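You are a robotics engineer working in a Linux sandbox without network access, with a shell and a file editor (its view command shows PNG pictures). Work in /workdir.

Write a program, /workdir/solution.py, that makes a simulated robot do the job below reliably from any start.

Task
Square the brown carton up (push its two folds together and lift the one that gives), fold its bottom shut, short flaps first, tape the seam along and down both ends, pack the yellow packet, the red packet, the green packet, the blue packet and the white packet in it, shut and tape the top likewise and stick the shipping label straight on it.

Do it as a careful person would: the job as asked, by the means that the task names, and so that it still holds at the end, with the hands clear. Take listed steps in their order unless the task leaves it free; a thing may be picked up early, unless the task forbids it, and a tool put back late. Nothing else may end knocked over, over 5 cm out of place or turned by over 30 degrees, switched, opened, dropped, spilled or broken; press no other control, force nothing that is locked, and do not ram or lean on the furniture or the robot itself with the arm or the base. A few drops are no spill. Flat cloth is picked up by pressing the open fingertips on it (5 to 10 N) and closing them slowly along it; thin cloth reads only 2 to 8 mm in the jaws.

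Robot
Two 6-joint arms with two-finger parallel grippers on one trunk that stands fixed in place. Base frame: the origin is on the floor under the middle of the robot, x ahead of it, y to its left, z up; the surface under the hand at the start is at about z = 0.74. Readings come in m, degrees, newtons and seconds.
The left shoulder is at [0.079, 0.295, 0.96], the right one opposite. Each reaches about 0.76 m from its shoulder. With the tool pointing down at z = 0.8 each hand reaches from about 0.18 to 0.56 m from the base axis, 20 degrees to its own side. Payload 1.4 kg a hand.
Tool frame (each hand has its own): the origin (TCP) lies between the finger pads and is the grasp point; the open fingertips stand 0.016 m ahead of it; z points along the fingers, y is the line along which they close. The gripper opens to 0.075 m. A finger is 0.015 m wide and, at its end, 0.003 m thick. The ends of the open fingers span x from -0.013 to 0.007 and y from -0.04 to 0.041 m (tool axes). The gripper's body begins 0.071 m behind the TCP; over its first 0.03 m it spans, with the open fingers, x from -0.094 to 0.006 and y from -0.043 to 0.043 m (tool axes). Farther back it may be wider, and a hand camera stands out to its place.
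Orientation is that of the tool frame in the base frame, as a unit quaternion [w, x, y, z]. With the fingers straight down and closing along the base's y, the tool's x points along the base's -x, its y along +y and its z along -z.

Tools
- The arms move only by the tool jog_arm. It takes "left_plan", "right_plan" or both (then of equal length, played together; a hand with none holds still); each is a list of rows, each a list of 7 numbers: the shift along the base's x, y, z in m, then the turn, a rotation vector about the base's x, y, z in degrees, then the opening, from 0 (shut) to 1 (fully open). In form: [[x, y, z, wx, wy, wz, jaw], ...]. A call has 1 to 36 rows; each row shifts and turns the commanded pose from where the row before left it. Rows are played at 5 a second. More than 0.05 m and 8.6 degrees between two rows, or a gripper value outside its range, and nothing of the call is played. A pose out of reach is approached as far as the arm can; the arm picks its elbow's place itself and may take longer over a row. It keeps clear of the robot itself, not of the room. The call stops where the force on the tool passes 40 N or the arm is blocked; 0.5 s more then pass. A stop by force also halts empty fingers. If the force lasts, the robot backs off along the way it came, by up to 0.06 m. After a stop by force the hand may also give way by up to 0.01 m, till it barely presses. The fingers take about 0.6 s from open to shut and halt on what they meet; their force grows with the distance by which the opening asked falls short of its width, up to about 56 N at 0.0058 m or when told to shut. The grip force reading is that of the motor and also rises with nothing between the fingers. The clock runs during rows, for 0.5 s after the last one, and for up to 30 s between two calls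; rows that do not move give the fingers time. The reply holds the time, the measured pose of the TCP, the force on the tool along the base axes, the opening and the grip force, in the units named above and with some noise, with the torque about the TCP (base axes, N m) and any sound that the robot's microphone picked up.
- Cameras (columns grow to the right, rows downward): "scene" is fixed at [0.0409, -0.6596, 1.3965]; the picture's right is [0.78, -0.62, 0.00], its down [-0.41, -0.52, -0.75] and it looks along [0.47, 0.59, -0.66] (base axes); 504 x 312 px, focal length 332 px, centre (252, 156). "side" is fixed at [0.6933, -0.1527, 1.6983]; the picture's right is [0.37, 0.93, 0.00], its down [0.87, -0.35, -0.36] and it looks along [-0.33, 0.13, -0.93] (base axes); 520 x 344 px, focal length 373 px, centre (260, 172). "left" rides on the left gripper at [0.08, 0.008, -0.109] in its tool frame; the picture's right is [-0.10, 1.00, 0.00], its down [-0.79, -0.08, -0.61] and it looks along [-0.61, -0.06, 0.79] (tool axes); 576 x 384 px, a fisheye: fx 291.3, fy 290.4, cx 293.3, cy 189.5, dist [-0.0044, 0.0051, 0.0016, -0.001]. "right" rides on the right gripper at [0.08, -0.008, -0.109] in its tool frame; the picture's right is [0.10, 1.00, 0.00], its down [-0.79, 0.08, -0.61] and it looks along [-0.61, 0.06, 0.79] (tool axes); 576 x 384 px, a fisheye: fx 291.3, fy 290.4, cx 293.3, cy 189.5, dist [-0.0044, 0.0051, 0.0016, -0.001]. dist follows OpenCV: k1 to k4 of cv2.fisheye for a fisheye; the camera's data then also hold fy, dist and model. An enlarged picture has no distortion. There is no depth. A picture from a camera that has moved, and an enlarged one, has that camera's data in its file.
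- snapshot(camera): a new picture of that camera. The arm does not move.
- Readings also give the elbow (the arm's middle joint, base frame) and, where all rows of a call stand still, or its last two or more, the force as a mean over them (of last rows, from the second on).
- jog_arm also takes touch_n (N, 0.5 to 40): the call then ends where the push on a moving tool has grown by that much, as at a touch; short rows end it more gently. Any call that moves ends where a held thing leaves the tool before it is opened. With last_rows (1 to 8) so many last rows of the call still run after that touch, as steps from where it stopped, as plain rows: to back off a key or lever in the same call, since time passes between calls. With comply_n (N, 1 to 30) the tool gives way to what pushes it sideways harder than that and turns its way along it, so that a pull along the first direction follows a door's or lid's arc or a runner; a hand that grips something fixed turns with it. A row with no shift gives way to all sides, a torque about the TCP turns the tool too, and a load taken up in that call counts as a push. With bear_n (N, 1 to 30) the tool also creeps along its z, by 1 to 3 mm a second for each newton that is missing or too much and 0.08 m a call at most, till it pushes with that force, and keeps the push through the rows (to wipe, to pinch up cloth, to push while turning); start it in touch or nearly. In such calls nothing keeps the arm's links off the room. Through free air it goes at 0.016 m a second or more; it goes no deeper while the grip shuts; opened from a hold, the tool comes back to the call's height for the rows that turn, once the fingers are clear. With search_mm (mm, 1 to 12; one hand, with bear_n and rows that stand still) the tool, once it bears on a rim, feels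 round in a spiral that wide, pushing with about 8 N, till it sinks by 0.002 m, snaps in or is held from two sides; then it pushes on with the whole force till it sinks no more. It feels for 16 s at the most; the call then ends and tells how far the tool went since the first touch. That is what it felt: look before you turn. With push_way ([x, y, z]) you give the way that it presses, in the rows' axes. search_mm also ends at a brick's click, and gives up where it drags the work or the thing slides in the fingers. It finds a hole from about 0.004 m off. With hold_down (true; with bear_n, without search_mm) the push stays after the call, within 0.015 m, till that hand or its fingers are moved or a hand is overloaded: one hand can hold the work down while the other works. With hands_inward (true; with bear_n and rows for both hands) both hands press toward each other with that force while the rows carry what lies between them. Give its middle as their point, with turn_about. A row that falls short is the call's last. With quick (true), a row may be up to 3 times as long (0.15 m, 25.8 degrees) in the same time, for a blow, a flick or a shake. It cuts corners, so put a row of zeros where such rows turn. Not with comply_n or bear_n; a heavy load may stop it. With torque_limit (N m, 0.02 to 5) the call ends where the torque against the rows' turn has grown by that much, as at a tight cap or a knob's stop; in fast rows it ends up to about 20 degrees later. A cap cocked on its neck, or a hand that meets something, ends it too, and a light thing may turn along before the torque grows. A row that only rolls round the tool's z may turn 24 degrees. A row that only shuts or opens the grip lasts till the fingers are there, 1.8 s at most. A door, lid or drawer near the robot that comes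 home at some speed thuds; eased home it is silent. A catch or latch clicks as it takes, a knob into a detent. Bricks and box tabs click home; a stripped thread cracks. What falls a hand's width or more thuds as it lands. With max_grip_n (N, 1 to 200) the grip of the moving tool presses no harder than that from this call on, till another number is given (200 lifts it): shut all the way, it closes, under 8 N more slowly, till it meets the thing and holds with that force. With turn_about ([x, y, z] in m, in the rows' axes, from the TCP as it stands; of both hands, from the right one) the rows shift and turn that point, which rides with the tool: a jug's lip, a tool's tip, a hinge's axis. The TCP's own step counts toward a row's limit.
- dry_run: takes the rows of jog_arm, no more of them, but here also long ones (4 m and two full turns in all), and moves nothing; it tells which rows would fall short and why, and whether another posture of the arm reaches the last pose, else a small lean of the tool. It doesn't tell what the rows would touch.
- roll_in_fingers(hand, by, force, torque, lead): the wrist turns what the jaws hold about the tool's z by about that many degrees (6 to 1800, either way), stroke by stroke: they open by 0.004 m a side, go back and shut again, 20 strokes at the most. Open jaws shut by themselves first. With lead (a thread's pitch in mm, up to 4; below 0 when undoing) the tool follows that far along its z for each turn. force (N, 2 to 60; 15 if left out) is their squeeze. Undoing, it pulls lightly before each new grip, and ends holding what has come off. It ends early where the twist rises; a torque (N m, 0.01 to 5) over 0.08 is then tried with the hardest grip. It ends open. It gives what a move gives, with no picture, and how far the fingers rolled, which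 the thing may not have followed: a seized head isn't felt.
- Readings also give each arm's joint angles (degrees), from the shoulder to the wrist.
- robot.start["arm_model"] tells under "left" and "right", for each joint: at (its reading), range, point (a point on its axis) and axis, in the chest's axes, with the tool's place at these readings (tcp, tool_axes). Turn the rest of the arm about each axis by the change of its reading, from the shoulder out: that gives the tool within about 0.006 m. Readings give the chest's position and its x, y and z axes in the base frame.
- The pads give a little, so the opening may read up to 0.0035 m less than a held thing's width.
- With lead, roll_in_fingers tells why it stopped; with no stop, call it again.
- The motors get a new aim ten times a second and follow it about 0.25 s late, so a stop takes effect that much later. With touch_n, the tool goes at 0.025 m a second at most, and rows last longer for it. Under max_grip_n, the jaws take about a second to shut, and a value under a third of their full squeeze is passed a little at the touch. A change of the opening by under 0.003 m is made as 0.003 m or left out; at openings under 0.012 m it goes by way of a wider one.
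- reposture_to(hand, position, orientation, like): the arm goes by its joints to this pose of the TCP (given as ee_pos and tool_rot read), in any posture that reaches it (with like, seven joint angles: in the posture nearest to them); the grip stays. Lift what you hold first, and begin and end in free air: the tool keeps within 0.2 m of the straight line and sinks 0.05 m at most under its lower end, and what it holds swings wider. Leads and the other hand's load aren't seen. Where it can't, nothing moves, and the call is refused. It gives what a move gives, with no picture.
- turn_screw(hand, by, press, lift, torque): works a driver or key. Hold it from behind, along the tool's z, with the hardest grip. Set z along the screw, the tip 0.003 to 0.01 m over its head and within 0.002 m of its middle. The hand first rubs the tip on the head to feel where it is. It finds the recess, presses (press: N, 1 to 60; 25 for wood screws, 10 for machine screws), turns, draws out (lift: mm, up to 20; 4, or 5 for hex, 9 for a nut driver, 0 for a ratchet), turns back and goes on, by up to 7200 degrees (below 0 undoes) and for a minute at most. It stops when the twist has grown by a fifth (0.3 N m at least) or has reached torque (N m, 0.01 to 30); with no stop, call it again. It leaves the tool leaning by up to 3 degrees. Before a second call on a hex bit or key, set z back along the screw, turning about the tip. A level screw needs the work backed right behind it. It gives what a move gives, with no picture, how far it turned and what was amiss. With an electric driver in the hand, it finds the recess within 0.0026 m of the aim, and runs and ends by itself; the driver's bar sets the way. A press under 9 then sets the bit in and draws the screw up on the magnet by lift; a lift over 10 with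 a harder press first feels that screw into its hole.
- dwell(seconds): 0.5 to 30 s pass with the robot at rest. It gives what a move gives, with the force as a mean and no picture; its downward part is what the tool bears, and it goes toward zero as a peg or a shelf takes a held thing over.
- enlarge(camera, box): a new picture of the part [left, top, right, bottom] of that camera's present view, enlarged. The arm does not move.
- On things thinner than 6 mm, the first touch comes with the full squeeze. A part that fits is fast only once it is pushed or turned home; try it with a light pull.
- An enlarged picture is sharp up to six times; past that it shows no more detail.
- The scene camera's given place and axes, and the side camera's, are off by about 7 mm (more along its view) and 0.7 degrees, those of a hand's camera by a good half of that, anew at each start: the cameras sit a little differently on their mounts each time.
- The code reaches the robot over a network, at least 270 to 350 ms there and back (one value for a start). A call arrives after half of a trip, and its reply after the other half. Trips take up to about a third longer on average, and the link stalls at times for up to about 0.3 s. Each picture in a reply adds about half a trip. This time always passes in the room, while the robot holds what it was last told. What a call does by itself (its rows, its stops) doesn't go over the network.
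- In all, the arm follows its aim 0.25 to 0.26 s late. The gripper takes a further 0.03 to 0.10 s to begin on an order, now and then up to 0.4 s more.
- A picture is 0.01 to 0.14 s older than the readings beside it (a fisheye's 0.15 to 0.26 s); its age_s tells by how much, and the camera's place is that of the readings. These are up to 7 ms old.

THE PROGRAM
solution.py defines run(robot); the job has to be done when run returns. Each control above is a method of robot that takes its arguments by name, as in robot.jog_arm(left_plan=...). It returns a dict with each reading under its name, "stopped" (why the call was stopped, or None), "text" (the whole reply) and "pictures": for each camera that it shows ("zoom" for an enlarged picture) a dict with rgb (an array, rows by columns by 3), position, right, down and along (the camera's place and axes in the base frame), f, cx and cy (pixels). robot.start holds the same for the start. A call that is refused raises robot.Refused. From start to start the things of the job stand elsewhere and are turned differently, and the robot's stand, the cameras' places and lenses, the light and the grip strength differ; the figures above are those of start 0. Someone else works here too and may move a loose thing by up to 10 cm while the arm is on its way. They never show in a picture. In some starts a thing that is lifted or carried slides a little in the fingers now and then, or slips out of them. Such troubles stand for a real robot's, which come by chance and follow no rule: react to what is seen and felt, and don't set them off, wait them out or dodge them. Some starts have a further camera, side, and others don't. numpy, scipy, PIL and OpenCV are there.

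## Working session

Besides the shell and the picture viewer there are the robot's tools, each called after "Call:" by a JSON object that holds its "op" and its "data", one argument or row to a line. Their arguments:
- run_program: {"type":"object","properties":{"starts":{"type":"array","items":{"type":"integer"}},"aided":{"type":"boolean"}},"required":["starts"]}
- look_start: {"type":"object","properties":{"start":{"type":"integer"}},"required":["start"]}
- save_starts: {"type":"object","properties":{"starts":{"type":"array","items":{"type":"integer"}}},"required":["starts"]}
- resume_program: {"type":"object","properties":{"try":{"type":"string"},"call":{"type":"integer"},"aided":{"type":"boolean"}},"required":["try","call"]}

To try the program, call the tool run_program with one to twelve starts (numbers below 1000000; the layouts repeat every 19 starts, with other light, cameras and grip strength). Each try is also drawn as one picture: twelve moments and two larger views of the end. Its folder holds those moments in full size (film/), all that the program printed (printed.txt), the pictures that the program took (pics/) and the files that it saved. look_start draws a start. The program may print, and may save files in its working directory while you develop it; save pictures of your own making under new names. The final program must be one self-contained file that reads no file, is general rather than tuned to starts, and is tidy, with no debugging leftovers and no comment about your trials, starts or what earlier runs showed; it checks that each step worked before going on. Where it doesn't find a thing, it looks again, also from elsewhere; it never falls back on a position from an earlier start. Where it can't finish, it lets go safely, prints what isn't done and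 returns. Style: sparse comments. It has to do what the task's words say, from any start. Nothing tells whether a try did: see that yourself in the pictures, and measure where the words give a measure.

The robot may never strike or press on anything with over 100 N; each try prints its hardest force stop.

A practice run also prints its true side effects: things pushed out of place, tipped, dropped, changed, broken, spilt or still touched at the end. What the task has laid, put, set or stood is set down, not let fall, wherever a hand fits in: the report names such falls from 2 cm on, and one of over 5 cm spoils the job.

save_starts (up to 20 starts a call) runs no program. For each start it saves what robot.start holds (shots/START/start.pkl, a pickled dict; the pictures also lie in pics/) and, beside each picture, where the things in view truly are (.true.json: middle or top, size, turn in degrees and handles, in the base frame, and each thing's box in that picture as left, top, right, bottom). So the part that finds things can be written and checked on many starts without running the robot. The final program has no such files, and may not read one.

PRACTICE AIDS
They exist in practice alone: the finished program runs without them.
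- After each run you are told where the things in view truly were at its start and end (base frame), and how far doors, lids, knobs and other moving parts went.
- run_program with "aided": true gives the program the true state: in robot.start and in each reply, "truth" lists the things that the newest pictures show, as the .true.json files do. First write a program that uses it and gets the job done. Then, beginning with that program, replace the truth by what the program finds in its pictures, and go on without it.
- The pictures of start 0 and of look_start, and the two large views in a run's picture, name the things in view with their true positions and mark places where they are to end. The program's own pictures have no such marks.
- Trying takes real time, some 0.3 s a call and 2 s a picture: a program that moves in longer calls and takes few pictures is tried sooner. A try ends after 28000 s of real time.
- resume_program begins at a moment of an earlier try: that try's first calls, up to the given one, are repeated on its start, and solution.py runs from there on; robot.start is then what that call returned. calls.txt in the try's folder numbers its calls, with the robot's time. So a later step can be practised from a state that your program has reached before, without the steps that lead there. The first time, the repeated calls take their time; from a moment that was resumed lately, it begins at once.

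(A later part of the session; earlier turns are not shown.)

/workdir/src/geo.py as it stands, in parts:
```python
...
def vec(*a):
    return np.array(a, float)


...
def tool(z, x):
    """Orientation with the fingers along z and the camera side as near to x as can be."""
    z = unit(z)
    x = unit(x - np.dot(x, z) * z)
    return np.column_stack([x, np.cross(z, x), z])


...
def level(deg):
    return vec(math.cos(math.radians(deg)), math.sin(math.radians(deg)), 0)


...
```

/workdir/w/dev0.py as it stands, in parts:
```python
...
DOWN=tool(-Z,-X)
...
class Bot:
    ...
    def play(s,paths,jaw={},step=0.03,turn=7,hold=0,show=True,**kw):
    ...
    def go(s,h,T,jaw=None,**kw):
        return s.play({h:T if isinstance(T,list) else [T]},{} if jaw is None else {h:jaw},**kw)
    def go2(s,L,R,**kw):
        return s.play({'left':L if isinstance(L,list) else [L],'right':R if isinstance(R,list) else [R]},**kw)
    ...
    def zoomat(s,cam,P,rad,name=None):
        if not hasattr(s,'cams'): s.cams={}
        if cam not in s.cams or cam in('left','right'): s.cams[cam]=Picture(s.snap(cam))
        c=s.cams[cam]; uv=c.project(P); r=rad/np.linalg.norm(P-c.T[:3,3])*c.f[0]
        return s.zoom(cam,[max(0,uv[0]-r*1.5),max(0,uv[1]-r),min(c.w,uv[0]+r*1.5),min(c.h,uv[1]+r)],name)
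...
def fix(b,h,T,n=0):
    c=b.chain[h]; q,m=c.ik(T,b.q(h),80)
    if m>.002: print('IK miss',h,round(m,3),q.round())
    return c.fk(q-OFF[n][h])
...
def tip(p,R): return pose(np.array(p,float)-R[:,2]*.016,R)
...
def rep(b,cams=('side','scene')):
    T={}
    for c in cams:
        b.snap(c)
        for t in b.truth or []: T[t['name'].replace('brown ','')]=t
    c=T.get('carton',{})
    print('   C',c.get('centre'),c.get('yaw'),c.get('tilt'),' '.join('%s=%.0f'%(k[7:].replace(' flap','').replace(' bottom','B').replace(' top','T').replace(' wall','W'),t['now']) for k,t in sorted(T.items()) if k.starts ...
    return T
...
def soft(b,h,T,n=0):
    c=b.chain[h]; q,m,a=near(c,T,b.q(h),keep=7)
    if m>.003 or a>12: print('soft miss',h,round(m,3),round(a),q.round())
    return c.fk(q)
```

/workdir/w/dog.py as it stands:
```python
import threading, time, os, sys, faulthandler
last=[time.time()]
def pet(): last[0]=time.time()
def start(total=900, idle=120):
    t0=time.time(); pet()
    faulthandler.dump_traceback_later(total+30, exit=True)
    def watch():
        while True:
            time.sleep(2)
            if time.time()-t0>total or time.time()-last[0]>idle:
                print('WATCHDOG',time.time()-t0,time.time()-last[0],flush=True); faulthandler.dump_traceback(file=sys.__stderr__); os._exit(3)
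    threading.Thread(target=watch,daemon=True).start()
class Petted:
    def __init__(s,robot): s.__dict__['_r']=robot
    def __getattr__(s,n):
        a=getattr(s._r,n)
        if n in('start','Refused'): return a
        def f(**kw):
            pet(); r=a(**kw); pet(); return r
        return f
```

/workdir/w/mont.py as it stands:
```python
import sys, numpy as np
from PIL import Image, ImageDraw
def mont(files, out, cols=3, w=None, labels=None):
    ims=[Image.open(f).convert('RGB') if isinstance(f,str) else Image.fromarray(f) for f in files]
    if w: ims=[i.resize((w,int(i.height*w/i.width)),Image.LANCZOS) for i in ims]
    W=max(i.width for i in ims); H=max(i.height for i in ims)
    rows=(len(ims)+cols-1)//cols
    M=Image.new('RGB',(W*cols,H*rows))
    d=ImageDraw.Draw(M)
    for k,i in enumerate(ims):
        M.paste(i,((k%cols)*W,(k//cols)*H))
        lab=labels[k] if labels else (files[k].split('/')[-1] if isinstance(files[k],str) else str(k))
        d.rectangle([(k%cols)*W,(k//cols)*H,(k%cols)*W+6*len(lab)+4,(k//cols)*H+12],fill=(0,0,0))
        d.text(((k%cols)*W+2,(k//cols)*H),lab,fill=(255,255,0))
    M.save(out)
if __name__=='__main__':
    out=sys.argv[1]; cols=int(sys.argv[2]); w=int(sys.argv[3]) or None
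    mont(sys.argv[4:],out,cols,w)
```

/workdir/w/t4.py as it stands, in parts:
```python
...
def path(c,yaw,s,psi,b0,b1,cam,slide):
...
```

Call:
{"op": "resume_program", "data": {
  "try": "035_start0",
  "call": 139,
  "aided": true
}}

```text
start 0: the program ran to its end; ended at 251 s after 21 calls; force stops 1, the hardest at 48 N; side effects: ct carton front bottom is still touched; picture: runs/036_start0/film.png
truly, at the start (base frame, m): brown carton middle [0.377, -0.099, 0.742], turned -89.0 degrees; yellow packet middle [0.328, 0.108, 0.757], turned 93.0 degrees; brown carton inside top [0.332, -0.1, 0.828], turned -89.0 degrees; red packet middle [0.227, 0.166, 0.757], turned 83.0 degrees; green packet middle [0.424, 0.13, 0.757], turned -78.0 degrees; blue packet middle [0.408, 0.246, 0.757], turned 23.0 degrees; white packet middle [0.558, 0.033, 0.757], turned -92.0 degrees; shipping label middle [0.582, 0.194, 0.815], turned -97.0 degrees; brown carton left bottom flap middle [0.286, -0.066, 0.749], turned to 0.0 degrees (shut 90.0, open 0.0); brown carton front bottom flap middle [0.283, -0.101, 0.742], turned to 0.0 degrees (shut 90.0, open 0.0); brown carton left wall middle [0.376, -0.064, 0.749], turned to 2.0 degrees (shut 90.0, open 0.0); brown carton back bottom flap middle [0.286, -0.271, 0.752], turned to 0.0 degrees (shut 90.0, open 0.0); brown carton left top flap middle [0.466, -0.062, 0.749], turned to 0.0 degrees (shut 90.0, open 0.0); label feeder middle [0.608, 0.191, 0.777], turned -97.0 degrees; brown carton front top flap middle [0.471, -0.097, 0.742], turned to 0.0 degrees (shut 90.0, open 0.0); brown carton back wall middle [0.38, -0.269, 0.752], turned to 178.0 degrees (shut 90.0, open 0.0)
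truly, at the end (base frame, m): brown carton middle [0.333, -0.156, 0.876], turned -134.0 degrees; yellow packet middle [0.328, 0.108, 0.757], turned 93.0 degrees; brown carton inside top [0.396, -0.216, 0.921], turned -134.0 degrees; red packet middle [0.227, 0.166, 0.757], turned 83.0 degrees; green packet middle [0.424, 0.13, 0.757], turned -78.0 degrees; blue packet middle [0.408, 0.246, 0.757], turned 23.0 degrees; white packet middle [0.558, 0.033, 0.757], turned -92.0 degrees; shipping label middle [0.582, 0.194, 0.815], turned -97.0 degrees; brown carton front bottom flap middle [0.334, -0.157, 0.97], turned to 2.0 degrees (shut 90.0, open 0.0); brown carton back bottom flap middle [0.457, -0.277, 0.97], turned to 1.2 degrees (shut 90.0, open 0.0); brown carton right bottom flap middle [0.339, -0.275, 0.939], turned to 69.0 degrees (shut 90.0, open 0.0); brown carton left bottom flap middle [0.451, -0.158, 0.936], turned to 72.7 degrees (shut 90.0, open 0.0); brown carton back wall middle [0.457, -0.277, 0.876], turned to 90.7 degrees (shut 90.0, open 0.0); brown carton right wall middle [0.311, -0.304, 0.876], turned to 89.3 degrees (shut 90.0, open 0.0); brown carton left wall middle [0.48, -0.129, 0.876], turned to 89.3 degrees (shut 90.0, open 0.0); brown carton front top flap middle [0.333, -0.155, 0.783], turned to -1.0 degrees (shut 90.0, open 0.0)
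truly, parts that move: brown carton left bottom flap turns from 90 (shut) to 0 (open) degrees: 0 at the start, 0 to 130.5 on the way, 72.7 at the end; brown carton front bottom flap turns from 90 (shut) to 0 (open) degrees: 0 at the start, -1.5 to 6.7 on the way, 2 at the end; brown carton left wall turns from 90 (shut) to 0 (open) degrees: 2 at the start, 2 to 90.1 on the way, 89.3 at the end; brown carton back bottom flap turns from 90 (shut) to 0 (open) degrees: 0 at the start, -1.5 to 7.5 on the way, 1.2 at the end; brown carton left top flap turns from 90 (shut) to 0 (open) degrees: 0 at the start, 0 to 1.3 on the way, 1.3 at the end; brown carton front top flap turns from 90 (shut) to 0 (open) degrees: 0 at the start, -1 to 0.4 on the way, -1 at the end; brown carton back wall turns from 90 (shut) to 0 (open) degrees: 178 at the start, 89.9 to 178 on the way, 90.7 at the end; brown carton right bottom flap turns from 90 (shut) to 0 (open) degrees: -1.3 at the start, -1.3 to 122.9 on the way, 69 at the end
```

```bash
cd /workdir; d=$(./last); grep -v "soft miss" $d/log.txt; python3 w/mont.py /tmp/m.png 2 600 $d/a0.png $d/a1.png $d/a2.png $d/a3.png; tail -1 $d/calls.txt
```

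```text
t233 l p[ 0.259 -0.193  1.058] e[-3. -1.  5.] er0.9 F[-6.1 10.6 -5.7] o0.0000 g31 q[62 30 58 54 85 72]
t233 r p[ 0.521 -0.237  1.047] e[3. 0. 0.] er1.4 F[-12.1   0.8  -5.4] o0.0000 g41 q[-4 41 40 79 54 -1]
t234 l p[ 0.264 -0.206  1.012] e[-5.  4.  1.] er1.2 F[ 0.2 -0.1  2.1] o0.0000 g31 q[62 33 63 48 86 73]
t234 r p[ 0.516 -0.218  1.01 ] e[4. 2. 5.] er0.9 F[-1.3  0.   1.1] o0.0000 g41 q[-2 45 41 81 54 -2]
   C [0.308, -0.221, 0.876] -83.0 90 backW=92 leftB=73 leftW=88 rightB=69 rightW=88
t239 l p[ 0.3   -0.208  1.016] e[-25.  -5.  13.] er6.0 F[-15.8  10.1   2.5] o0.0000 g30 q[57 40 53 52 77 69]
t239 r p[ 0.486 -0.221  1.005] e[28.  6.  6.] er7.1 F[10.9  0.4  5.9] o0.0000 g41 q[-2 35 59 74 54 -7]
   C [0.313, -0.222, 0.876] -85.0 90 backB=7 backW=90 frontB=7 leftB=73 leftW=90 rightB=69 rightW=90
t242 l p[ 0.302 -0.207  1.012] e[-47.  -7.  32.] er12.8 F[-14.3   6.   23.9] o0.0000 g31 q[54 42 53 51 69 68]
t242 r p[ 0.488 -0.219  0.994] e[53. 11. 19.] er15.2 F[16.1 -0.2 19.7] o0.0000 g41 q[-3 29 72 60 51 -8]
   C [0.313, -0.223, 0.876] -85.0 90 backB=8 backW=90 frontB=6 leftB=73 leftW=90 rightB=70 rightW=90
STOP stopped in row 4 (left hand): the force on the tool passed its limit at 48 N (the readings are from after the stop); the commanded pose is now the measured one
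t245 l p[ 0.297 -0.212  1.021] e[0. 0. 0.] er0.0 F[-8.  10.9  4.8] o0.0000 g0 q[54 41 56 46 63 68]
t245 r p[ 0.498 -0.22   0.99 ] e[0. 0. 0.] er0.0 F[-5.6 -0.4 -0.8] o0.0000 g42 q[-3 26 78 52 49 -9]
   C [0.314, -0.227, 0.876] -85.0 90 backB=7 backW=90 frontB=6 leftB=73 leftW=90 rightB=70 rightW=90
t249 l p[ 0.324 -0.15   1.026] e[  1.   5. -17.] er3.4 F[ 5.7 -8.6  3.5] o0.0000 g0 q[53 31 62 54 82 66]
t249 r p[ 0.454 -0.279  1.028] e[-4. -4. -9.] er2.7 F[ 0.7  0.  -2.2] o0.0000 g42 q[-10  30  61  81  56 -10]
   C [0.333, -0.156, 0.876] -134.0 90 backW=91 leftB=73 leftW=89 rightB=69 rightW=89
160 250.2 s enlarge
```

View /tmp/m.png

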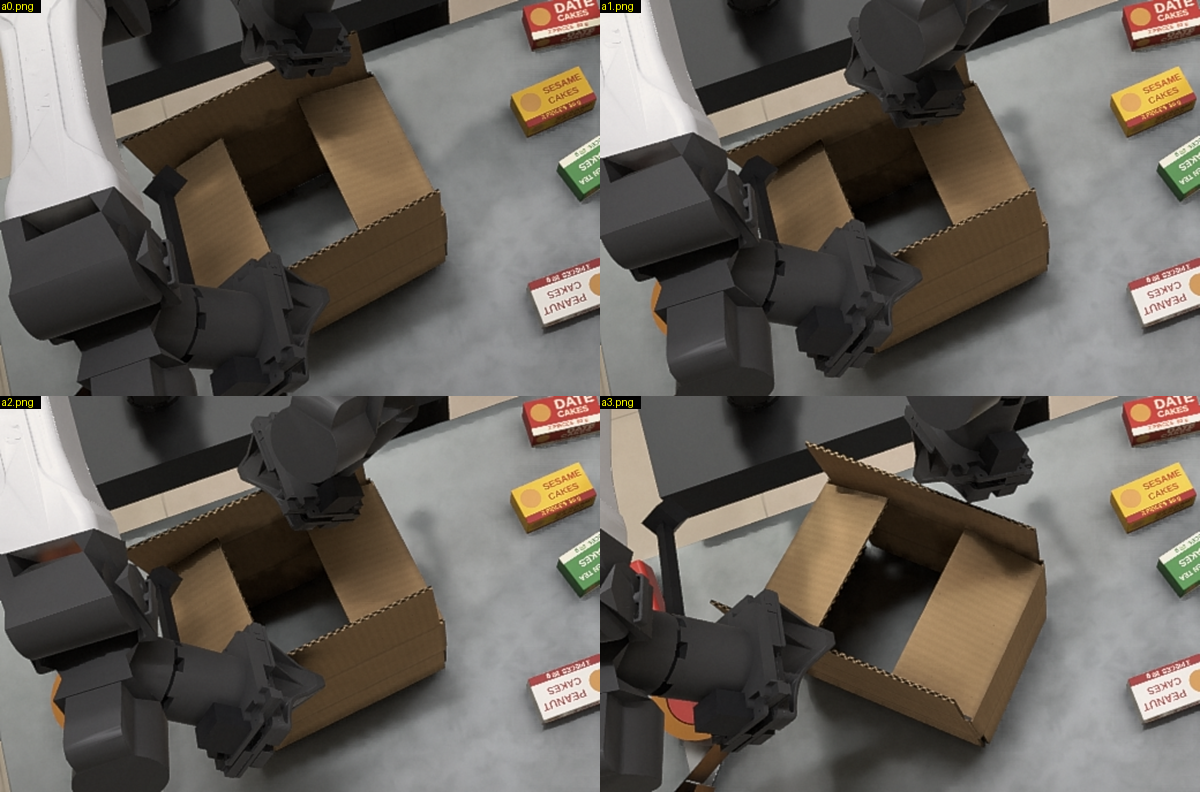

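```bash
cd /workdir
cat > solution.py <<'E'
import sys; sys.path.insert(0,'/workdir/w')
from dev0 import *
def run(robot):
    sys.stdout=open('log.txt','w',buffering=1)
    b=Bot(robot,600,'035_start0')
    c=vec(.394,-.213,.927); u=level(-83); v=np.cross(Z,u)
    SG={'left':-1,'right':1}
    def P(h,a,w,z,out,fw=0):
        s=SG[h]
        return soft(b,h,tip(c+u*s*a+v*w+Z*z,tool(-Z-s*u*math.tan(math.radians(out))+v*math.tan(math.radians(fw)),-v)))
    def both(f,args,**kw):
        b.play({h:[fix(b,h,f(h,*a)) for a in args] for h in SG},**kw)
    def S(h,th,r=.045):
        t=math.radians(th); return P(h,.122-r*math.sin(t)-.004*(th>130),-.012,r*math.cos(t),np.interp(th,[90,130,160],[20,8,0]))
    both(P,[(.075,-.02,.04,20)],show=False)
    for top in(140,150,160,175):
        both(S,[(t,) for t in range(80,top+1,10)]+[(top,)],step=.015); rep(b)
        if top==175: b.zoomat('side',c,.2,'a0')
        both(S,[(t,) for t in range(top-10,79,-20)]+[(55,)],step=.03,show=False); rep(b)
    both(P,[(.075,-.025,.04,20),(.09,-.025,.11,35,15)],step=.02,show=False); rep(b); b.zoomat('side',c,.2,'a1')
E
cd w; python3 fake0.py 0; grep -i "miss\|reach" /tmp/fk/log.txt | head -20
```

```text
soft miss left 0.004 4 [48. 62. 24. 79. 82. 56.]
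soft miss left 0.012 7 [48. 63. 24. 77. 84. 56.]
soft miss left 0.017 9 [48. 63. 24. 77. 85. 56.]
soft miss left 0.021 12 [49. 64. 24. 76. 87. 57.]
soft miss left 0.021 12 [49. 64. 24. 76. 87. 57.]
soft miss left 0.015 9 [48. 63. 25. 77. 85. 56.]
soft miss left 0.007 6 [48. 62. 26. 77. 84. 56.]
soft miss left 0.012 8 [48. 63. 26. 77. 85. 56.]
soft miss left 0.016 11 [49. 63. 26. 76. 87. 57.]
soft miss left 0.021 12 [49. 63. 26. 76. 88. 57.]
soft miss left 0.021 12 [49. 63. 26. 76. 88. 57.]
soft miss left 0.012 10 [49. 63. 26. 77. 87. 57.]
soft miss left 0.011 7 [48. 63. 24. 77. 84. 56.]
soft miss left 0.016 9 [48. 63. 24. 77. 85. 56.]
soft miss left 0.02 11 [49. 64. 24. 76. 87. 57.]
soft miss left 0.025 13 [49. 64. 24. 76. 88. 57.]
soft miss left 0.03 15 [49. 64. 24. 76. 90. 57.]
soft miss left 0.03 15 [49. 64. 24. 76. 90. 57.]
soft miss left 0.022 13 [49. 64. 25. 76. 88. 57.]
soft miss left 0.014 9 [48. 63. 25. 77. 85. 56.]
```

Call:
{"op": "resume_program", "data": {
  "try": "035_start0",
  "call": 139,
  "aided": true
}}

```text
start 0: the program ran to its end; ended at 266 s after 31 calls; force stops 0; side effects: none; picture: runs/037_start0/film.png
truly, at the start (base frame, m): brown carton middle [0.377, -0.099, 0.742], turned -89.0 degrees; yellow packet middle [0.328, 0.108, 0.757], turned 93.0 degrees; brown carton inside top [0.332, -0.1, 0.828], turned -89.0 degrees; red packet middle [0.227, 0.166, 0.757], turned 83.0 degrees; green packet middle [0.424, 0.13, 0.757], turned -78.0 degrees; blue packet middle [0.408, 0.246, 0.757], turned 23.0 degrees; white packet middle [0.558, 0.033, 0.757], turned -92.0 degrees; shipping label middle [0.582, 0.194, 0.815], turned -97.0 degrees; brown carton left bottom flap middle [0.286, -0.066, 0.749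], turned to 0.0 degrees (shut 90.0, open 0.0); brown carton front bottom flap middle [0.283, -0.101, 0.742], turned to 0.0 degrees (shut 90.0, open 0.0); brown carton left wall middle [0.376, -0.064, 0.749], turned to 2.0 degrees (shut 90.0, open 0.0); brown carton back bottom flap middle [0.286, -0.271, 0.752], turned to 0.0 degrees (shut 90.0, open 0.0); brown carton left top flap middle [0.466, -0.062, 0.749], turned to 0.0 degrees (shut 90.0, open 0.0); label feeder middle [0.608, 0.191, 0.777], turned -97.0 degrees; brown carton front top flap middle [0.471, -0.097, 0.742], turned to 0.0 degrees (shut 90.0, open 0.0); brown carton back wall middle [0.38, -0.269, 0.752], turned to 178.0 degrees (shut 90.0, open 0.0)
truly, at the end (base frame, m): brown carton middle [0.313, -0.218, 0.876], turned -79.0 degrees; yellow packet middle [0.328, 0.108, 0.757], turned 93.0 degrees; brown carton inside top [0.398, -0.202, 0.921], turned -79.0 degrees; red packet middle [0.227, 0.166, 0.757], turned 83.0 degrees; green packet middle [0.424, 0.13, 0.757], turned -78.0 degrees; blue packet middle [0.408, 0.246, 0.757], turned 23.0 degrees; white packet middle [0.558, 0.033, 0.757], turned -92.0 degrees; shipping label middle [0.582, 0.194, 0.815], turned -97.0 degrees; brown carton left bottom flap middle [0.383, -0.128, 0.926], turned to 86.4 degrees (shut 90.0, open 0.0); brown carton front bottom flap middle [0.314, -0.218, 0.97], turned to 0.7 degrees (shut 90.0, open 0.0); brown carton right bottom flap middle [0.415, -0.283, 0.924], turned to 89.4 degrees (shut 90.0, open 0.0); brown carton back bottom flap middle [0.486, -0.193, 0.97], turned to -1.4 degrees (shut 90.0, open 0.0); brown carton left wall middle [0.377, -0.086, 0.876], turned to 87.7 degrees (shut 90.0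, open 0.0); brown carton right wall middle [0.422, -0.325, 0.876], turned to 87.7 degrees (shut 90.0, open 0.0); brown carton back wall middle [0.485, -0.193, 0.876], turned to 92.3 degrees (shut 90.0, open 0.0); brown carton left top flap middle [0.377, -0.087, 0.787], turned to 1.3 degrees (shut 90.0, open 0.0)
truly, parts that move: brown carton left bottom flap turns from 90 (shut) to 0 (open) degrees: 0 at the start, 0 to 139.2 on the way, 86.4 at the end; brown carton front bottom flap turns from 90 (shut) to 0 (open) degrees: 0 at the start, -1.5 to 1.1 on the way, 0.7 at the end; brown carton left wall turns from 90 (shut) to 0 (open) degrees: 2 at the start, 2 to 87.8 on the way, 87.7 at the end; brown carton back bottom flap turns from 90 (shut) to 0 (open) degrees: 0 at the start, -1.5 to 0 on the way, -1.4 at the end; brown carton left top flap turns from 90 (shut) to 0 (open) degrees: 0 at the start, 0 to 1.3 on the way, 1.3 at the end; brown carton front top flap turns from 90 (shut) to 0 (open) degrees: 0 at the start, 0 to 0 on the way, 0 at the end; brown carton back wall turns from 90 (shut) to 0 (open) degrees: 178 at the start, 92.2 to 178 on the way, 92.3 at the end; brown carton right bottom flap turns from 90 (shut) to 0 (open) degrees: 69.1 at the start, 69.1 to 151.1 on the way, 89.4 at the end
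```

```bash
cd /workdir; d=$(./last); grep -v "soft miss" $d/log.txt;  tail -1 $d/calls.txt
```

```text
t235 l p[ 0.374 -0.141  0.912] e[-5. -4.  1.] er1.9 F[ 7.1 -8.4  4. ] o0.0000 g31 q[49 62 28 74 85 57]
t235 r p[ 0.392 -0.301  0.911] e[-4.  6.  2.] er2.0 F[-2.1  0.6  1.2] o0.0000 g41 q[ -1  25  90  67  84 -12]
   C [0.308, -0.221, 0.876] -83.0 90 backW=92 leftB=127 leftW=88 rightB=128 rightW=88
   C [0.31, -0.22, 0.876] -81.0 90 backW=92 leftB=74 leftW=88 rightB=74 rightW=88
t242 l p[ 0.368 -0.13   0.91 ] e[-1. -9.  4.] er2.5 F[ 7.4 -8.8  3.2] o0.0000 g31 q[49 62 27 78 86 58]
t242 r p[ 0.39  -0.302  0.906] e[-6. 10.  1.] er2.7 F[4.7 0.8 1.6] o0.0000 g41 q[ -1  25  91  65  86 -11]
   C [0.311, -0.225, 0.876] -82.0 90 backW=92 leftB=139 leftW=88 rightB=133 rightW=88
   C [0.315, -0.224, 0.876] -82.0 90 backW=92 leftB=80 leftW=88 rightB=78 rightW=88
t249 l p[ 0.382 -0.143  0.912] e[-6. -7.  7.] er3.0 F[ 5.1 -6.3  7.4] o0.0000 g31 q[49 63 26 74 87 57]
t249 r p[ 0.39  -0.306  0.904] e[-6. 12.  3.] er3.7 F[-1.4  3.4  2.6] o0.0000 g41 q[ -1  25  91  65  88 -11]
   C [0.315, -0.225, 0.876] -82.0 90 backW=93 leftB=127 leftW=87 rightB=136 rightW=87
   C [0.315, -0.223, 0.876] -80.0 90 backW=92 leftB=80 leftW=88 rightB=92 rightW=88
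t257 l p[ 0.383 -0.139  0.912] e[ -5. -12.   8.] er3.9 F[-7.5  4.5  2.7] o0.0000 g31 q[49 63 26 75 87 58]
t257 r p[ 0.394 -0.316  0.9  ] e[-5. 14.  1.] er3.4 F[-4.9  3.8  2.2] o0.0000 g41 q[ -2  25  92  63  88 -12]
   C [0.314, -0.224, 0.876] -80.0 90 backW=93 leftB=127 leftW=87 rightB=151 rightW=87
   C [0.313, -0.218, 0.876] -79.0 90 backW=92 leftB=86 leftW=88 rightB=89 rightW=88
   C [0.313, -0.218, 0.876] -79.0 90 backW=92 leftB=86 leftW=88 rightB=89 rightW=88
170 265.9 s enlarge
```

```bash
cd /workdir
cat > solution.py <<'E'
import sys; sys.path.insert(0,'/workdir/w')
from dev0 import *
def run(robot):
    sys.stdout=open('log.txt','w',buffering=1)
    b=Bot(robot,600,'037_start0')
    c=vec(.399,-.2055,.927); u=level(-79); v=np.cross(Z,u)
    SG={'left':-1,'right':1}
    def P(h,a,w,z,out,fw=0):
        s=SG[h]
        return soft(b,h,tip(c+u*s*a+v*w*s+Z*z,tool(-Z-s*u*math.tan(math.radians(out))+v*math.tan(math.radians(fw)),-v)))
    def both(f,args,**kw):
        b.play({h:[fix(b,h,f(h,*a)) for a in args] for h in SG},**kw)
    FW={'left':10,'right':10}
    def S(h,th,r=.065):
        t=math.radians(th); return P(h,.006,.096-r*math.sin(t),.004+r*math.cos(t),35,FW[h])
    both(lambda h,*a:P(h,*a,FW[h]),[(.07,.06,.115,35),(.03,.125,.11,35)],show=False)
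    both(S,[(-20,.068)],show=False)
    both(S,[(t,) for t in(0,15,30)],step=.01); rep(b)
    both(S,[(t,) for t in(45,60)],step=.01); rep(b); b.zoomat('side',c,.2,'a1')
    both(S,[(t,) for t in(75,90)],step=.01); rep(b); b.zoomat('side',c,.2,'a2')
    both(lambda h,*a:P(h,*a,FW[h]),[(.015,.055,.05,35),(.06,.06,.1,35)],step=.02); rep(b); b.zoomat('side',c,.2,'a3')
E
cd w; python3 fake0.py 0; grep -i "miss\|reach" /tmp/fk/log.txt | head -5
```

```text
soft miss right 0.0 15 [-10.  30.  56.  81.  52.  -9.]
soft miss right 0.0 16 [-3. 43. 36. 81. 52.  1.]
```

Call:
{"op": "resume_program", "data": {
  "try": "037_start0",
  "call": 170,
  "aided": true
}}

```text
start 0: the program ran to its end; ended at 284 s after 18 calls; force stops 0; side effects: none; picture: runs/038_start0/film.png
truly, at the start (base frame, m): brown carton middle [0.377, -0.099, 0.742], turned -89.0 degrees; yellow packet middle [0.328, 0.108, 0.757], turned 93.0 degrees; brown carton inside top [0.332, -0.1, 0.828], turned -89.0 degrees; red packet middle [0.227, 0.166, 0.757], turned 83.0 degrees; green packet middle [0.424, 0.13, 0.757], turned -78.0 degrees; blue packet middle [0.408, 0.246, 0.757], turned 23.0 degrees; white packet middle [0.558, 0.033, 0.757], turned -92.0 degrees; shipping label middle [0.582, 0.194, 0.815], turned -97.0 degrees; brown carton left bottom flap middle [0.286, -0.066, 0.749], turned to 0.0 degrees (shut 90.0, open 0.0); brown carton front bottom flap middle [0.283, -0.101, 0.742], turned to 0.0 degrees (shut 90.0, open 0.0); brown carton left wall middle [0.376, -0.064, 0.749], turned to 2.0 degrees (shut 90.0, open 0.0); brown carton back bottom flap middle [0.286, -0.271, 0.752], turned to 0.0 degrees (shut 90.0, open 0.0); brown carton left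 top flap middle [0.466, -0.062, 0.749], turned to 0.0 degrees (shut 90.0, open 0.0); label feeder middle [0.608, 0.191, 0.777], turned -97.0 degrees; brown carton front top flap middle [0.471, -0.097, 0.742], turned to 0.0 degrees (shut 90.0, open 0.0); brown carton back wall middle [0.38, -0.269, 0.752], turned to 178.0 degrees (shut 90.0, open 0.0)
truly, at the end (base frame, m): brown carton middle [0.291, -0.21, 0.876], turned -86.0 degrees; yellow packet middle [0.328, 0.108, 0.757], turned 93.0 degrees; brown carton inside top [0.377, -0.204, 0.921], turned -86.0 degrees; red packet middle [0.227, 0.166, 0.757], turned 83.0 degrees; green packet middle [0.424, 0.13, 0.757], turned -78.0 degrees; blue packet middle [0.408, 0.246, 0.757], turned 23.0 degrees; white packet middle [0.558, 0.033, 0.757], turned -92.0 degrees; shipping label middle [0.582, 0.194, 0.815], turned -97.0 degrees; brown carton front bottom flap middle [0.32, -0.208, 0.959], turned to 42.9 degrees (shut 90.0, open 0.0); brown carton back bottom flap middle [0.457, -0.201, 0.97], turned to 9.5 degrees (shut 90.0, open 0.0); brown carton left bottom flap middle [0.371, -0.127, 0.925], turned to 87.8 degrees (shut 90.0, open 0.0); brown carton right bottom flap middle [0.384, -0.284, 0.924], turned to 89.2 degrees (shut 90.0, open 0.0); brown carton back wall middle [0.464, -0.201, 0.876], turned to 91.1 degrees (shut 90.0, open 0.0); brown carton left wall middle [0.369, -0.084, 0.876], turned to 88.9 degrees (shut 90.0, open 0.0); brown carton right wall middle [0.386, -0.327, 0.876], turned to 88.9 degrees (shut 90.0, open 0.0); brown carton front top flap middle [0.291, -0.21, 0.783], turned to 1.1 degrees (shut 90.0, open 0.0)
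truly, parts that move: brown carton left bottom flap turns from 90 (shut) to 0 (open) degrees: 0 at the start, 0 to 139.2 on the way, 87.8 at the end; brown carton front bottom flap turns from 90 (shut) to 0 (open) degrees: 0 at the start, -1.5 to 80.4 on the way, 42.9 at the end; brown carton left wall turns from 90 (shut) to 0 (open) degrees: 2 at the start, 2 to 91.8 on the way, 88.9 at the end; brown carton back bottom flap turns from 90 (shut) to 0 (open) degrees: 0 at the start, -1.5 to 20.6 on the way, 9.5 at the end; brown carton left top flap turns from 90 (shut) to 0 (open) degrees: 0 at the start, 0 to 1.3 on the way, 1.3 at the end; brown carton front top flap turns from 90 (shut) to 0 (open) degrees: 0 at the start, 0 to 6.6 on the way, 1.1 at the end; brown carton back wall turns from 90 (shut) to 0 (open) degrees: 178 at the start, 88.2 to 178 on the way, 91.1 at the end; brown carton right bottom flap turns from 90 (shut) to 0 (open) degrees: 69.1 at the start, 69.1 to 151.1 on the way, 89.2 at the end
```

```bash
cd /workdir; d=$(./last); grep -v "soft miss" $d/log.txt; python3 w/mont.py /tmp/m.png 3 450 $d/a1.png $d/a2.png $d/a3.png; tail -1 $d/calls.txt
```

```text
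t272 l p[ 0.32  -0.212  1.012] e[-11.  -6.   8.] er2.6 F[-11.7   8.5  -1.9] o0.0000 g30 q[57 41 51 50 82 73]
t272 r p[ 0.476 -0.203  1.002] e[14.  6.  3.] er3.5 F[12.3 -0.4  5.6] o0.0000 g41 q[ 0 36 57 77 54 -8]
   C [0.319, -0.219, 0.876] -81.0 90 backB=18 backW=90 frontB=17 leftB=83 leftW=90 rightB=89 rightW=90
t275 l p[ 0.33  -0.21   1.003] e[-24.  -9.  23.] er6.8 F[-9.8  3.2 16.1] o0.0000 g31 q[54 42 53 48 77 71]
t275 r p[ 0.47  -0.203  0.985] e[30. 10. 11.] er8.9 F[12.4 -0.3 13.1] o0.0000 g41 q[  0  32  68  68  52 -10]
   C [0.31, -0.222, 0.876] -82.0 90 backB=19 backT=-5 backW=89 frontB=36 leftB=85 leftW=91 rightB=89 rightW=91
t278 l p[ 0.347 -0.208  0.961] e[-15.  -8.  14.] er4.6 F[-6.  -1.2  8.3] o0.0000 g30 q[53 44 59 40 78 70]
t278 r p[ 0.457 -0.205  0.951] e[26. 11.  9.] er7.3 F[9.5 0.5 6.8] o0.0000 g42 q[  0  31  78  62  52 -10]
   C [0.285, -0.224, 0.876] -83.0 90 backB=16 backT=-4 backW=88 frontB=80 leftB=89 leftW=92 rightB=90 rightW=92
t282 l p[ 0.327 -0.158  1.043] e[ 3. -6.  0.] er0.8 F[ 5.7 -8.6  3.3] o0.0000 g31 q[53 30 62 51 83 70]
t282 r p[ 0.468 -0.263  1.034] e[ 1. -0. -3.] er0.6 F[ 6.3 -1.4  1.5] o0.0000 g42 q[ -7  31  58  80  55 -11]
   C [0.291, -0.21, 0.876] -86.0 90 backB=10 backW=91 frontB=43 leftB=88 leftW=89 rightB=89 rightW=89
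188 283.8 s enlarge
```

View /tmp/m.png

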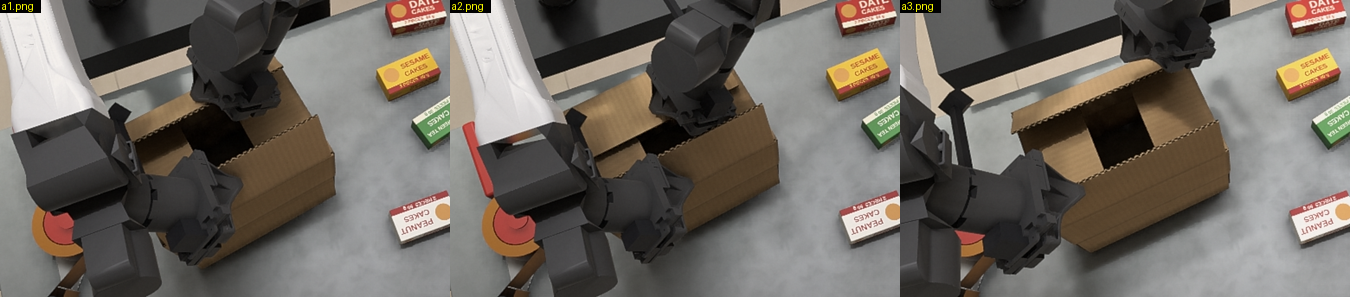

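```bash
cd /workdir
cat > solution.py <<'E'
import sys; sys.path.insert(0,'/workdir/w')
from dev0 import *
def run(robot):
    sys.stdout=open('log.txt','w',buffering=1)
    b=Bot(robot,600,'035_start0')
    c=vec(.394,-.213,.927); u=level(-83); v=np.cross(Z,u)
    tn=lambda a: math.tan(math.radians(a))
    def L(a,w,z,t): return fix(b,'left',soft(b,'left',tip(c+u*a+v*w+Z*z,tool(-Z+u*tn(t),u))))
    def R(a,w,z,t=25,fw=15): return fix(b,'right',soft(b,'right',tip(c+u*a+v*w+Z*z,tool(-Z-u*tn(t)+v*tn(fw),-v))))
    b.go2([L(0,-.025,.12,37),L(.06,-.025,.11,37)],[R(.13,.03,.115,20,25),R(.085,.12,.11,20,25)])
    b.go('left',[L(.06,-.025,.04,37),L(.06,-.025,-.012,37)],step=.015); rep(b); b.zoomat('side',c,.2,'a0')
    def arc(th):
        t=math.radians(th); r=np.interp(th,[0,60,90],[.072,.062,.055]); return (.085,.096-r*math.sin(t),.003+r*math.cos(t))
    b.go('right',[R(*arc(-18))],show=False)
    b.go('right',[R(*arc(t)) for t in(0,15,30)],step=.012); rep(b)
    b.go('right',[R(*arc(t)) for t in(45,60)],step=.012); rep(b); b.zoomat('side',c,.2,'a1')
    b.go('left',[L(.04,-.025,.04,37),L(-.03,-.025,.11,30)],show=False); rep(b)
    b.go('right',[R(*arc(t),20,10) for t in(75,90)],step=.012); rep(b)
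    def arcl(th):
        t=math.radians(th); r=np.interp(th,[0,60,90],[.07,.058,.052]); return (-.04,.0375-.09+r*math.sin(t),.003+r*math.cos(t),25)
    b.go('left',[L(-.04,-.075,.11,25)],jaw=1,show=False)
    b.go('left',[L(*arcl(-20))],show=False)
    b.go('left',[L(*arcl(t)) for t in(0,15,30,45)],step=.012); rep(b); b.zoomat('side',c,.2,'a2')
    b.go('left',[L(*arcl(t)) for t in(60,75,90)],step=.012); rep(b)
    b.go('right',[R(.12,.04,.06),R(.18,.03,.09,10)]); rep(b); b.zoomat('side',c,.2,'a3')
E
cd w; python3 fake0.py 0; grep -i "miss\|reach" /tmp/fk/log.txt | head -8;  grep "^t" /tmp/fk/log.txt | cut -c1-32,72-
```

```text
soft miss left 0.008 40 [ 49.  60.   9.  81.  71. 111.]
soft miss left 0.001 48 [ 52.  66.   9.  62.  68. 111.]
soft miss left 0.001 44 [ 51.  72.   9.  63.  64. 111.]
soft miss left 0.001 43 [ 51.  77.   9.  62.  63. 111.]
soft miss left 0.001 41 [ 49.  72.   9.  69.  61. 111.]
soft miss left 0.001 36 [ 45.  56.  20.  81.  60. 111.]
soft miss left 0.032 70 [ 43.  77.   9.  81.   9. 111.]
soft miss left 0.001 38 [ 49.  51.  34.  81.  62. 111.]
t3 l p[ 0.374 -0.265  1.051] e[-[ 52  59  21  55  68 111]
t3 r p[ 0.519 -0.289  1.05 ] e[-[-6 38 39 80 68 -7]
t6 l p[ 0.377 -0.267  0.93 ] e[-[ 51  71  21  55  63 111]
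t9 r p[ 0.465 -0.298  1.001] e[-[ -9  33  59  80  64 -14]
t11 r p[ 0.445 -0.301  0.974] e[q[-10  27  74  71  64 -15]
t14 r p[ 0.445 -0.3    0.944] e[q[ -7  30  76  69  70 -15]
t21 l p[ 0.382 -0.169  0.989] e[q[ 44  59  24  80  63 111]
t23 l p[ 0.392 -0.169  0.946] e[q[ 43  65  23  79  63 111]
t25 r p[ 0.443 -0.393  1.033] e[q[-17  26  60  81  76 -24]
```

```bash
cd /workdir
cat > solution.py <<'E'
import sys; sys.path.insert(0,'/workdir/w')
from dev0 import *
def run(robot):
    sys.stdout=open('log.txt','w',buffering=1)
    b=Bot(robot,600,'035_start0')
    c=vec(.394,-.213,.927); u=level(-83); v=np.cross(Z,u)
    tn=lambda a: math.tan(math.radians(a))
    def P(h,a,w,z,t,fw,x): return fix(b,h,soft(b,h,tip(c+u*a+v*w+Z*z,tool(-Z+u*tn(t)+v*tn(fw),x))))
    H=lambda a,w,z,t=37,fw=0: P('right',a,w,z,-t,fw,-u)
    L=lambda a,w,z,t=30,fw=10: P('left',a,w,z,t,fw,-v)
    R=lambda a,w,z,t=20,fw=15: P('right',a,w,z,-t,fw,-u)
    b.go2([L(-.13,-.06,.12),L(-.10,-.125,.11)],[H(.03,0,.12,25,25),H(-.06,.02,.11,30,25)])
    b.go('right',[H(-.06,.025,.04,37,8),H(-.06,.025,-.012)],step=.015); rep(b); b.zoomat('side',c,.2,'a0')
    def arc(th):
        t=math.radians(th); r=np.interp(th,[0,60,90],[.072,.062,.055]); return (-.085,-.096+r*math.sin(t),.003+r*math.cos(t))
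    b.go('left',[L(*arc(-25))],show=False)
    b.go('left',[L(*arc(t)) for t in(0,15,30)],step=.012); rep(b)
    b.go('left',[L(*arc(t)) for t in(45,55)],step=.012); rep(b); b.zoomat('side',c,.2,'a1')
    b.go('right',[H(-.04,.025,.04,37,8),H(.05,.025,.11,25,25)],show=False); rep(b)
    b.go('left',[L(*arc(t),25,5) for t in(75,90)],step=.012); rep(b)
    def arcr(th):
        t=math.radians(th); r=np.interp(th,[0,60,90],[.072,.062,.055]); return (.06,.093-r*math.sin(t),.003+r*math.cos(t),15,np.interp(th,[0,90],[30,15]))
    b.go('right',[R(.06,.12,.11,15,30),R(*arcr(-20))],show=False)
    b.go('right',[R(*arcr(t)) for t in(0,15,30,45)],step=.012); rep(b); b.zoomat('side',c,.2,'a2')
    b.go('right',[R(*arcr(t)) for t in(60,75,90)],step=.012); rep(b)
    S=lambda a,z: P('left',a,0,z,25,0,-u)
    b.go('left',[L(-.1,-.05,.07)],show=False); b.go('left',[S(-.09,.08)],jaw=1,show=False); rep(b)
    b.go('left',[S(-.08,.03),S(-.08,-.002)],step=.012); rep(b)
    b.go('right',[R(.1,.04,.06),R(.18,.03,.09,0,25)]); rep(b); b.zoomat('side',c,.2,'a3')
E
cd w; python3 fake0.py 0; grep -i "miss\|reach" /tmp/fk/log.txt | head -8;  grep "^t" /tmp/fk/log.txt | sed 's/ e\[.*q\[/ q[/'
```

```text
soft miss left 0.006 8 [ 50.  50.  25.  75.  77. -29.]
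t4 l p[ 0.254 -0.124  1.053] q[59 19 73 56 86 69]
t4 r p[ 0.4   -0.158  1.048] q[  4   0 101  55  62  84]
t7 r p[ 0.41  -0.159  0.926] q[ 2 27 97 60 54 80]
t10 l p[ 0.318 -0.131  1.004] q[52 28 71 50 83 64]
t11 l p[ 0.336 -0.129  0.982] q[50 30 73 46 82 62]
t15 l p[ 0.341 -0.13   0.947] q[50 38 67 51 80 60]
t20 r p[ 0.442 -0.271  0.989] q[-10  10  98  54  71  70]
t22 r p[ 0.434 -0.272  0.944] q[ -9  16 100  54  73  70]
t29 l p[ 0.383 -0.13   0.941] q[ 51  56  31  70  77 -29]
t31 r p[ 0.438 -0.389  1.031] q[-24  10  86  61  79  58]
```

Call:
{"op": "resume_program", "data": {
  "try": "035_start0",
  "call": 139,
  "aided": true
}}

```text
start 0: the program ran to its end; ended at 276 s after 39 calls; force stops 0; side effects: ct carton left bottom is still touched; ct carton front bottom is still touched; picture: runs/039_start0/film.png
truly, at the start (base frame, m): brown carton middle [0.377, -0.099, 0.742], turned -89.0 degrees; yellow packet middle [0.328, 0.108, 0.757], turned 93.0 degrees; brown carton inside top [0.332, -0.1, 0.828], turned -89.0 degrees; red packet middle [0.227, 0.166, 0.757], turned 83.0 degrees; green packet middle [0.424, 0.13, 0.757], turned -78.0 degrees; blue packet middle [0.408, 0.246, 0.757], turned 23.0 degrees; white packet middle [0.558, 0.033, 0.757], turned -92.0 degrees; shipping label middle [0.582, 0.194, 0.815], turned -97.0 degrees; brown carton left bottom flap middle [0.286, -0.066, 0.749], turned to 0.0 degrees (shut 90.0, open 0.0); brown carton front bottom flap middle [0.283, -0.101, 0.742], turned to 0.0 degrees (shut 90.0, open 0.0); brown carton left wall middle [0.376, -0.064, 0.749], turned to 2.0 degrees (shut 90.0, open 0.0); brown carton back bottom flap middle [0.286, -0.271, 0.752], turned to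 0.0 degrees (shut 90.0, open 0.0); brown carton left top flap middle [0.466, -0.062, 0.749], turned to 0.0 degrees (shut 90.0, open 0.0); label feeder middle [0.608, 0.191, 0.777], turned -97.0 degrees; brown carton front top flap middle [0.471, -0.097, 0.742], turned to 0.0 degrees (shut 90.0, open 0.0); brown carton back wall middle [0.38, -0.269, 0.752], turned to 178.0 degrees (shut 90.0, open 0.0)
truly, at the end (base frame, m): brown carton middle [0.365, -0.21, 0.876], turned -98.0 degrees; yellow packet middle [0.328, 0.108, 0.757], turned 93.0 degrees; brown carton inside top [0.451, -0.222, 0.921], turned -98.0 degrees; red packet middle [0.227, 0.166, 0.757], turned 83.0 degrees; green packet middle [0.424, 0.13, 0.757], turned -78.0 degrees; blue packet middle [0.408, 0.246, 0.757], turned 23.0 degrees; white packet middle [0.558, 0.033, 0.757], turned -92.0 degrees; shipping label middle [0.582, 0.194, 0.815], turned -97.0 degrees; brown carton left bottom flap middle [0.462, -0.145, 0.924], turned to 88.6 degrees (shut 90.0, open 0.0); brown carton front bottom flap middle [0.385, -0.213, 0.965], turned to 27.4 degrees (shut 90.0, open 0.0); brown carton left wall middle [0.469, -0.102, 0.876], turned to 89.7 degrees (shut 90.0, open 0.0); brown carton right bottom flap middle [0.44, -0.301, 0.928], turned to 84.3 degrees (shut 90.0, open 0.0); brown carton right wall middle [0.434, -0.343, 0.876], turned to 89.7 degrees (shut 90.0, open 0.0); brown carton left top flap middle [0.468, -0.103, 0.787], turned to 1.3 degrees (shut 90.0, open 0.0); brown carton front top flap middle [0.365, -0.21, 0.783], turned to 0.1 degrees (shut 90.0, open 0.0); brown carton back bottom flap middle [0.537, -0.235, 0.97], turned to 0.6 degrees (shut 90.0, open 0.0)
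truly, parts that move: brown carton left bottom flap turns from 90 (shut) to 0 (open) degrees: 0 at the start, 0 to 95.5 on the way, 88.6 at the end; brown carton front bottom flap turns from 90 (shut) to 0 (open) degrees: 0 at the start, -1.5 to 37.1 on the way, 27.4 at the end; brown carton left wall turns from 90 (shut) to 0 (open) degrees: 2 at the start, 2 to 89.7 on the way, 89.7 at the end; brown carton back bottom flap turns from 90 (shut) to 0 (open) degrees: 0 at the start, -1.5 to 0.6 on the way, 0.6 at the end; brown carton left top flap turns from 90 (shut) to 0 (open) degrees: 0 at the start, 0 to 1.3 on the way, 1.3 at the end; brown carton front top flap turns from 90 (shut) to 0 (open) degrees: 0 at the start, -7.7 to 0.1 on the way, 0.1 at the end; brown carton back wall turns from 90 (shut) to 0 (open) degrees: 178 at the start, 90.3 to 178 on the way, 90.3 at the end; brown carton right bottom flap turns from 90 (shut) to 0 (open) degrees: 69.1 at the start, 69.1 to 93.8 on the way, 84.3 at the end
```

```bash
cd /workdir; d=$(./last); grep -v "soft miss" $d/log.txt; python3 w/mont.py /tmp/m.png 2 550 $d/a0.png $d/a1.png $d/a2.png $d/a3.png; tail -1 $d/calls.txt
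```

```text
t234 l p[ 0.25  -0.124  1.054] e[-4. -0.  1.] er1.5 F[ 0.1 -0.5 -0.3] o0.0000 g31 q[59 19 71 58 85 69]
t234 r p[ 0.399 -0.155  1.05 ] e[-1.  3.  2.] er1.1 F[-1.  -1.7  2.6] o0.0000 g41 q[  5   1 100  56  62  83]
   >> ['the right forearm leant on something, up to 11 N']
t237 r p[ 0.417 -0.157  0.933] e[7. 2. 7.] er2.1 F[-3.8  1.1 10.3] o0.0000 g41 q[ 2 26 97 59 54 80]
   C [0.314, -0.221, 0.876] -83.0 90 backT=5 backW=92 leftB=94 leftW=88 rightB=93
   >> ['the right forearm leant on something, up to 11 N']
   >> ['the right forearm leant on something, up to 11 N']
t243 l p[ 0.312 -0.135  1.018] e[-6. -4. 14.] er2.4 F[-7.6  7.5  6.9] o0.0000 g31 q[52 27 70 50 81 65]
   C [0.317, -0.221, 0.876] -83.0 90 backT=7 backW=92 frontB=15 leftB=95 leftW=88 rightB=94
   >> ['the right forearm leant on something, up to 11 N']
t245 l p[ 0.334 -0.137  0.994] e[-1. -7. 12.] er2.7 F[-1.6  0.9  7.9] o0.0000 g30 q[50 29 73 45 80 63]
   C [0.318, -0.223, 0.876] -83.0 90 backT=7 backW=91 frontB=37 leftB=96 leftW=89 rightB=94
   >> ['the right forearm leant on something, up to 9 N']
   C [0.318, -0.222, 0.876] -83.0 90 backW=91 frontB=37 leftB=88 leftW=89 rightB=85 rightW=89
t252 l p[ 0.357 -0.142  0.971] e[ 16. -12.  24.] er6.5 F[-3.7  7.  19.5] o0.0000 g30 q[49 36 66 47 81 60]
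   C [0.37, -0.21, 0.876] -97.0 90 backW=91 frontB=20 frontT=-8 leftB=86 leftW=89 rightB=80 rightW=89
t258 r p[ 0.445 -0.27   0.99 ] e[3. 1. 1.] er0.5 F[ 6.7 -1.   1.4] o0.0000 g41 q[-9 10 98 54 71 71]
   C [0.365, -0.209, 0.876] -97.0 90 backW=92 frontB=29 frontT=-4 leftB=87 leftW=88 rightB=82 rightW=88
t261 r p[ 0.436 -0.268  0.947] e[1. 4. 3.] er0.6 F[-6.   0.8 -0.6] o0.0000 g41 q[-9 15 99 54 73 71]
   C [0.364, -0.21, 0.876] -97.0 90 backW=91 frontB=29 leftB=86 leftW=89 rightB=84 rightW=89
   C [0.368, -0.209, 0.876] -99.0 90 backW=90 frontB=27 leftB=85 leftW=90 rightB=84 rightW=90
t271 l p[ 0.384 -0.127  0.946] e[0. 4. 5.] er0.7 F[-7.1  9.6  1.1] o0.0750 g0 q[ 51  55  32  70  78 -29]
   C [0.365, -0.21, 0.876] -98.0 90 backW=90 frontB=27 leftB=89 leftW=90 rightB=84 rightW=90
t274 r p[ 0.438 -0.385  1.029] e[-1.  4. -2.] er1.4 F[ 7.9 -4.6  3.4] o0.0000 g41 q[-23  10  86  62  78  59]
   C [0.365, -0.21, 0.876] -98.0 90 frontB=27 leftB=89 leftW=90 rightB=84 rightW=90
178 275.9 s enlarge
```

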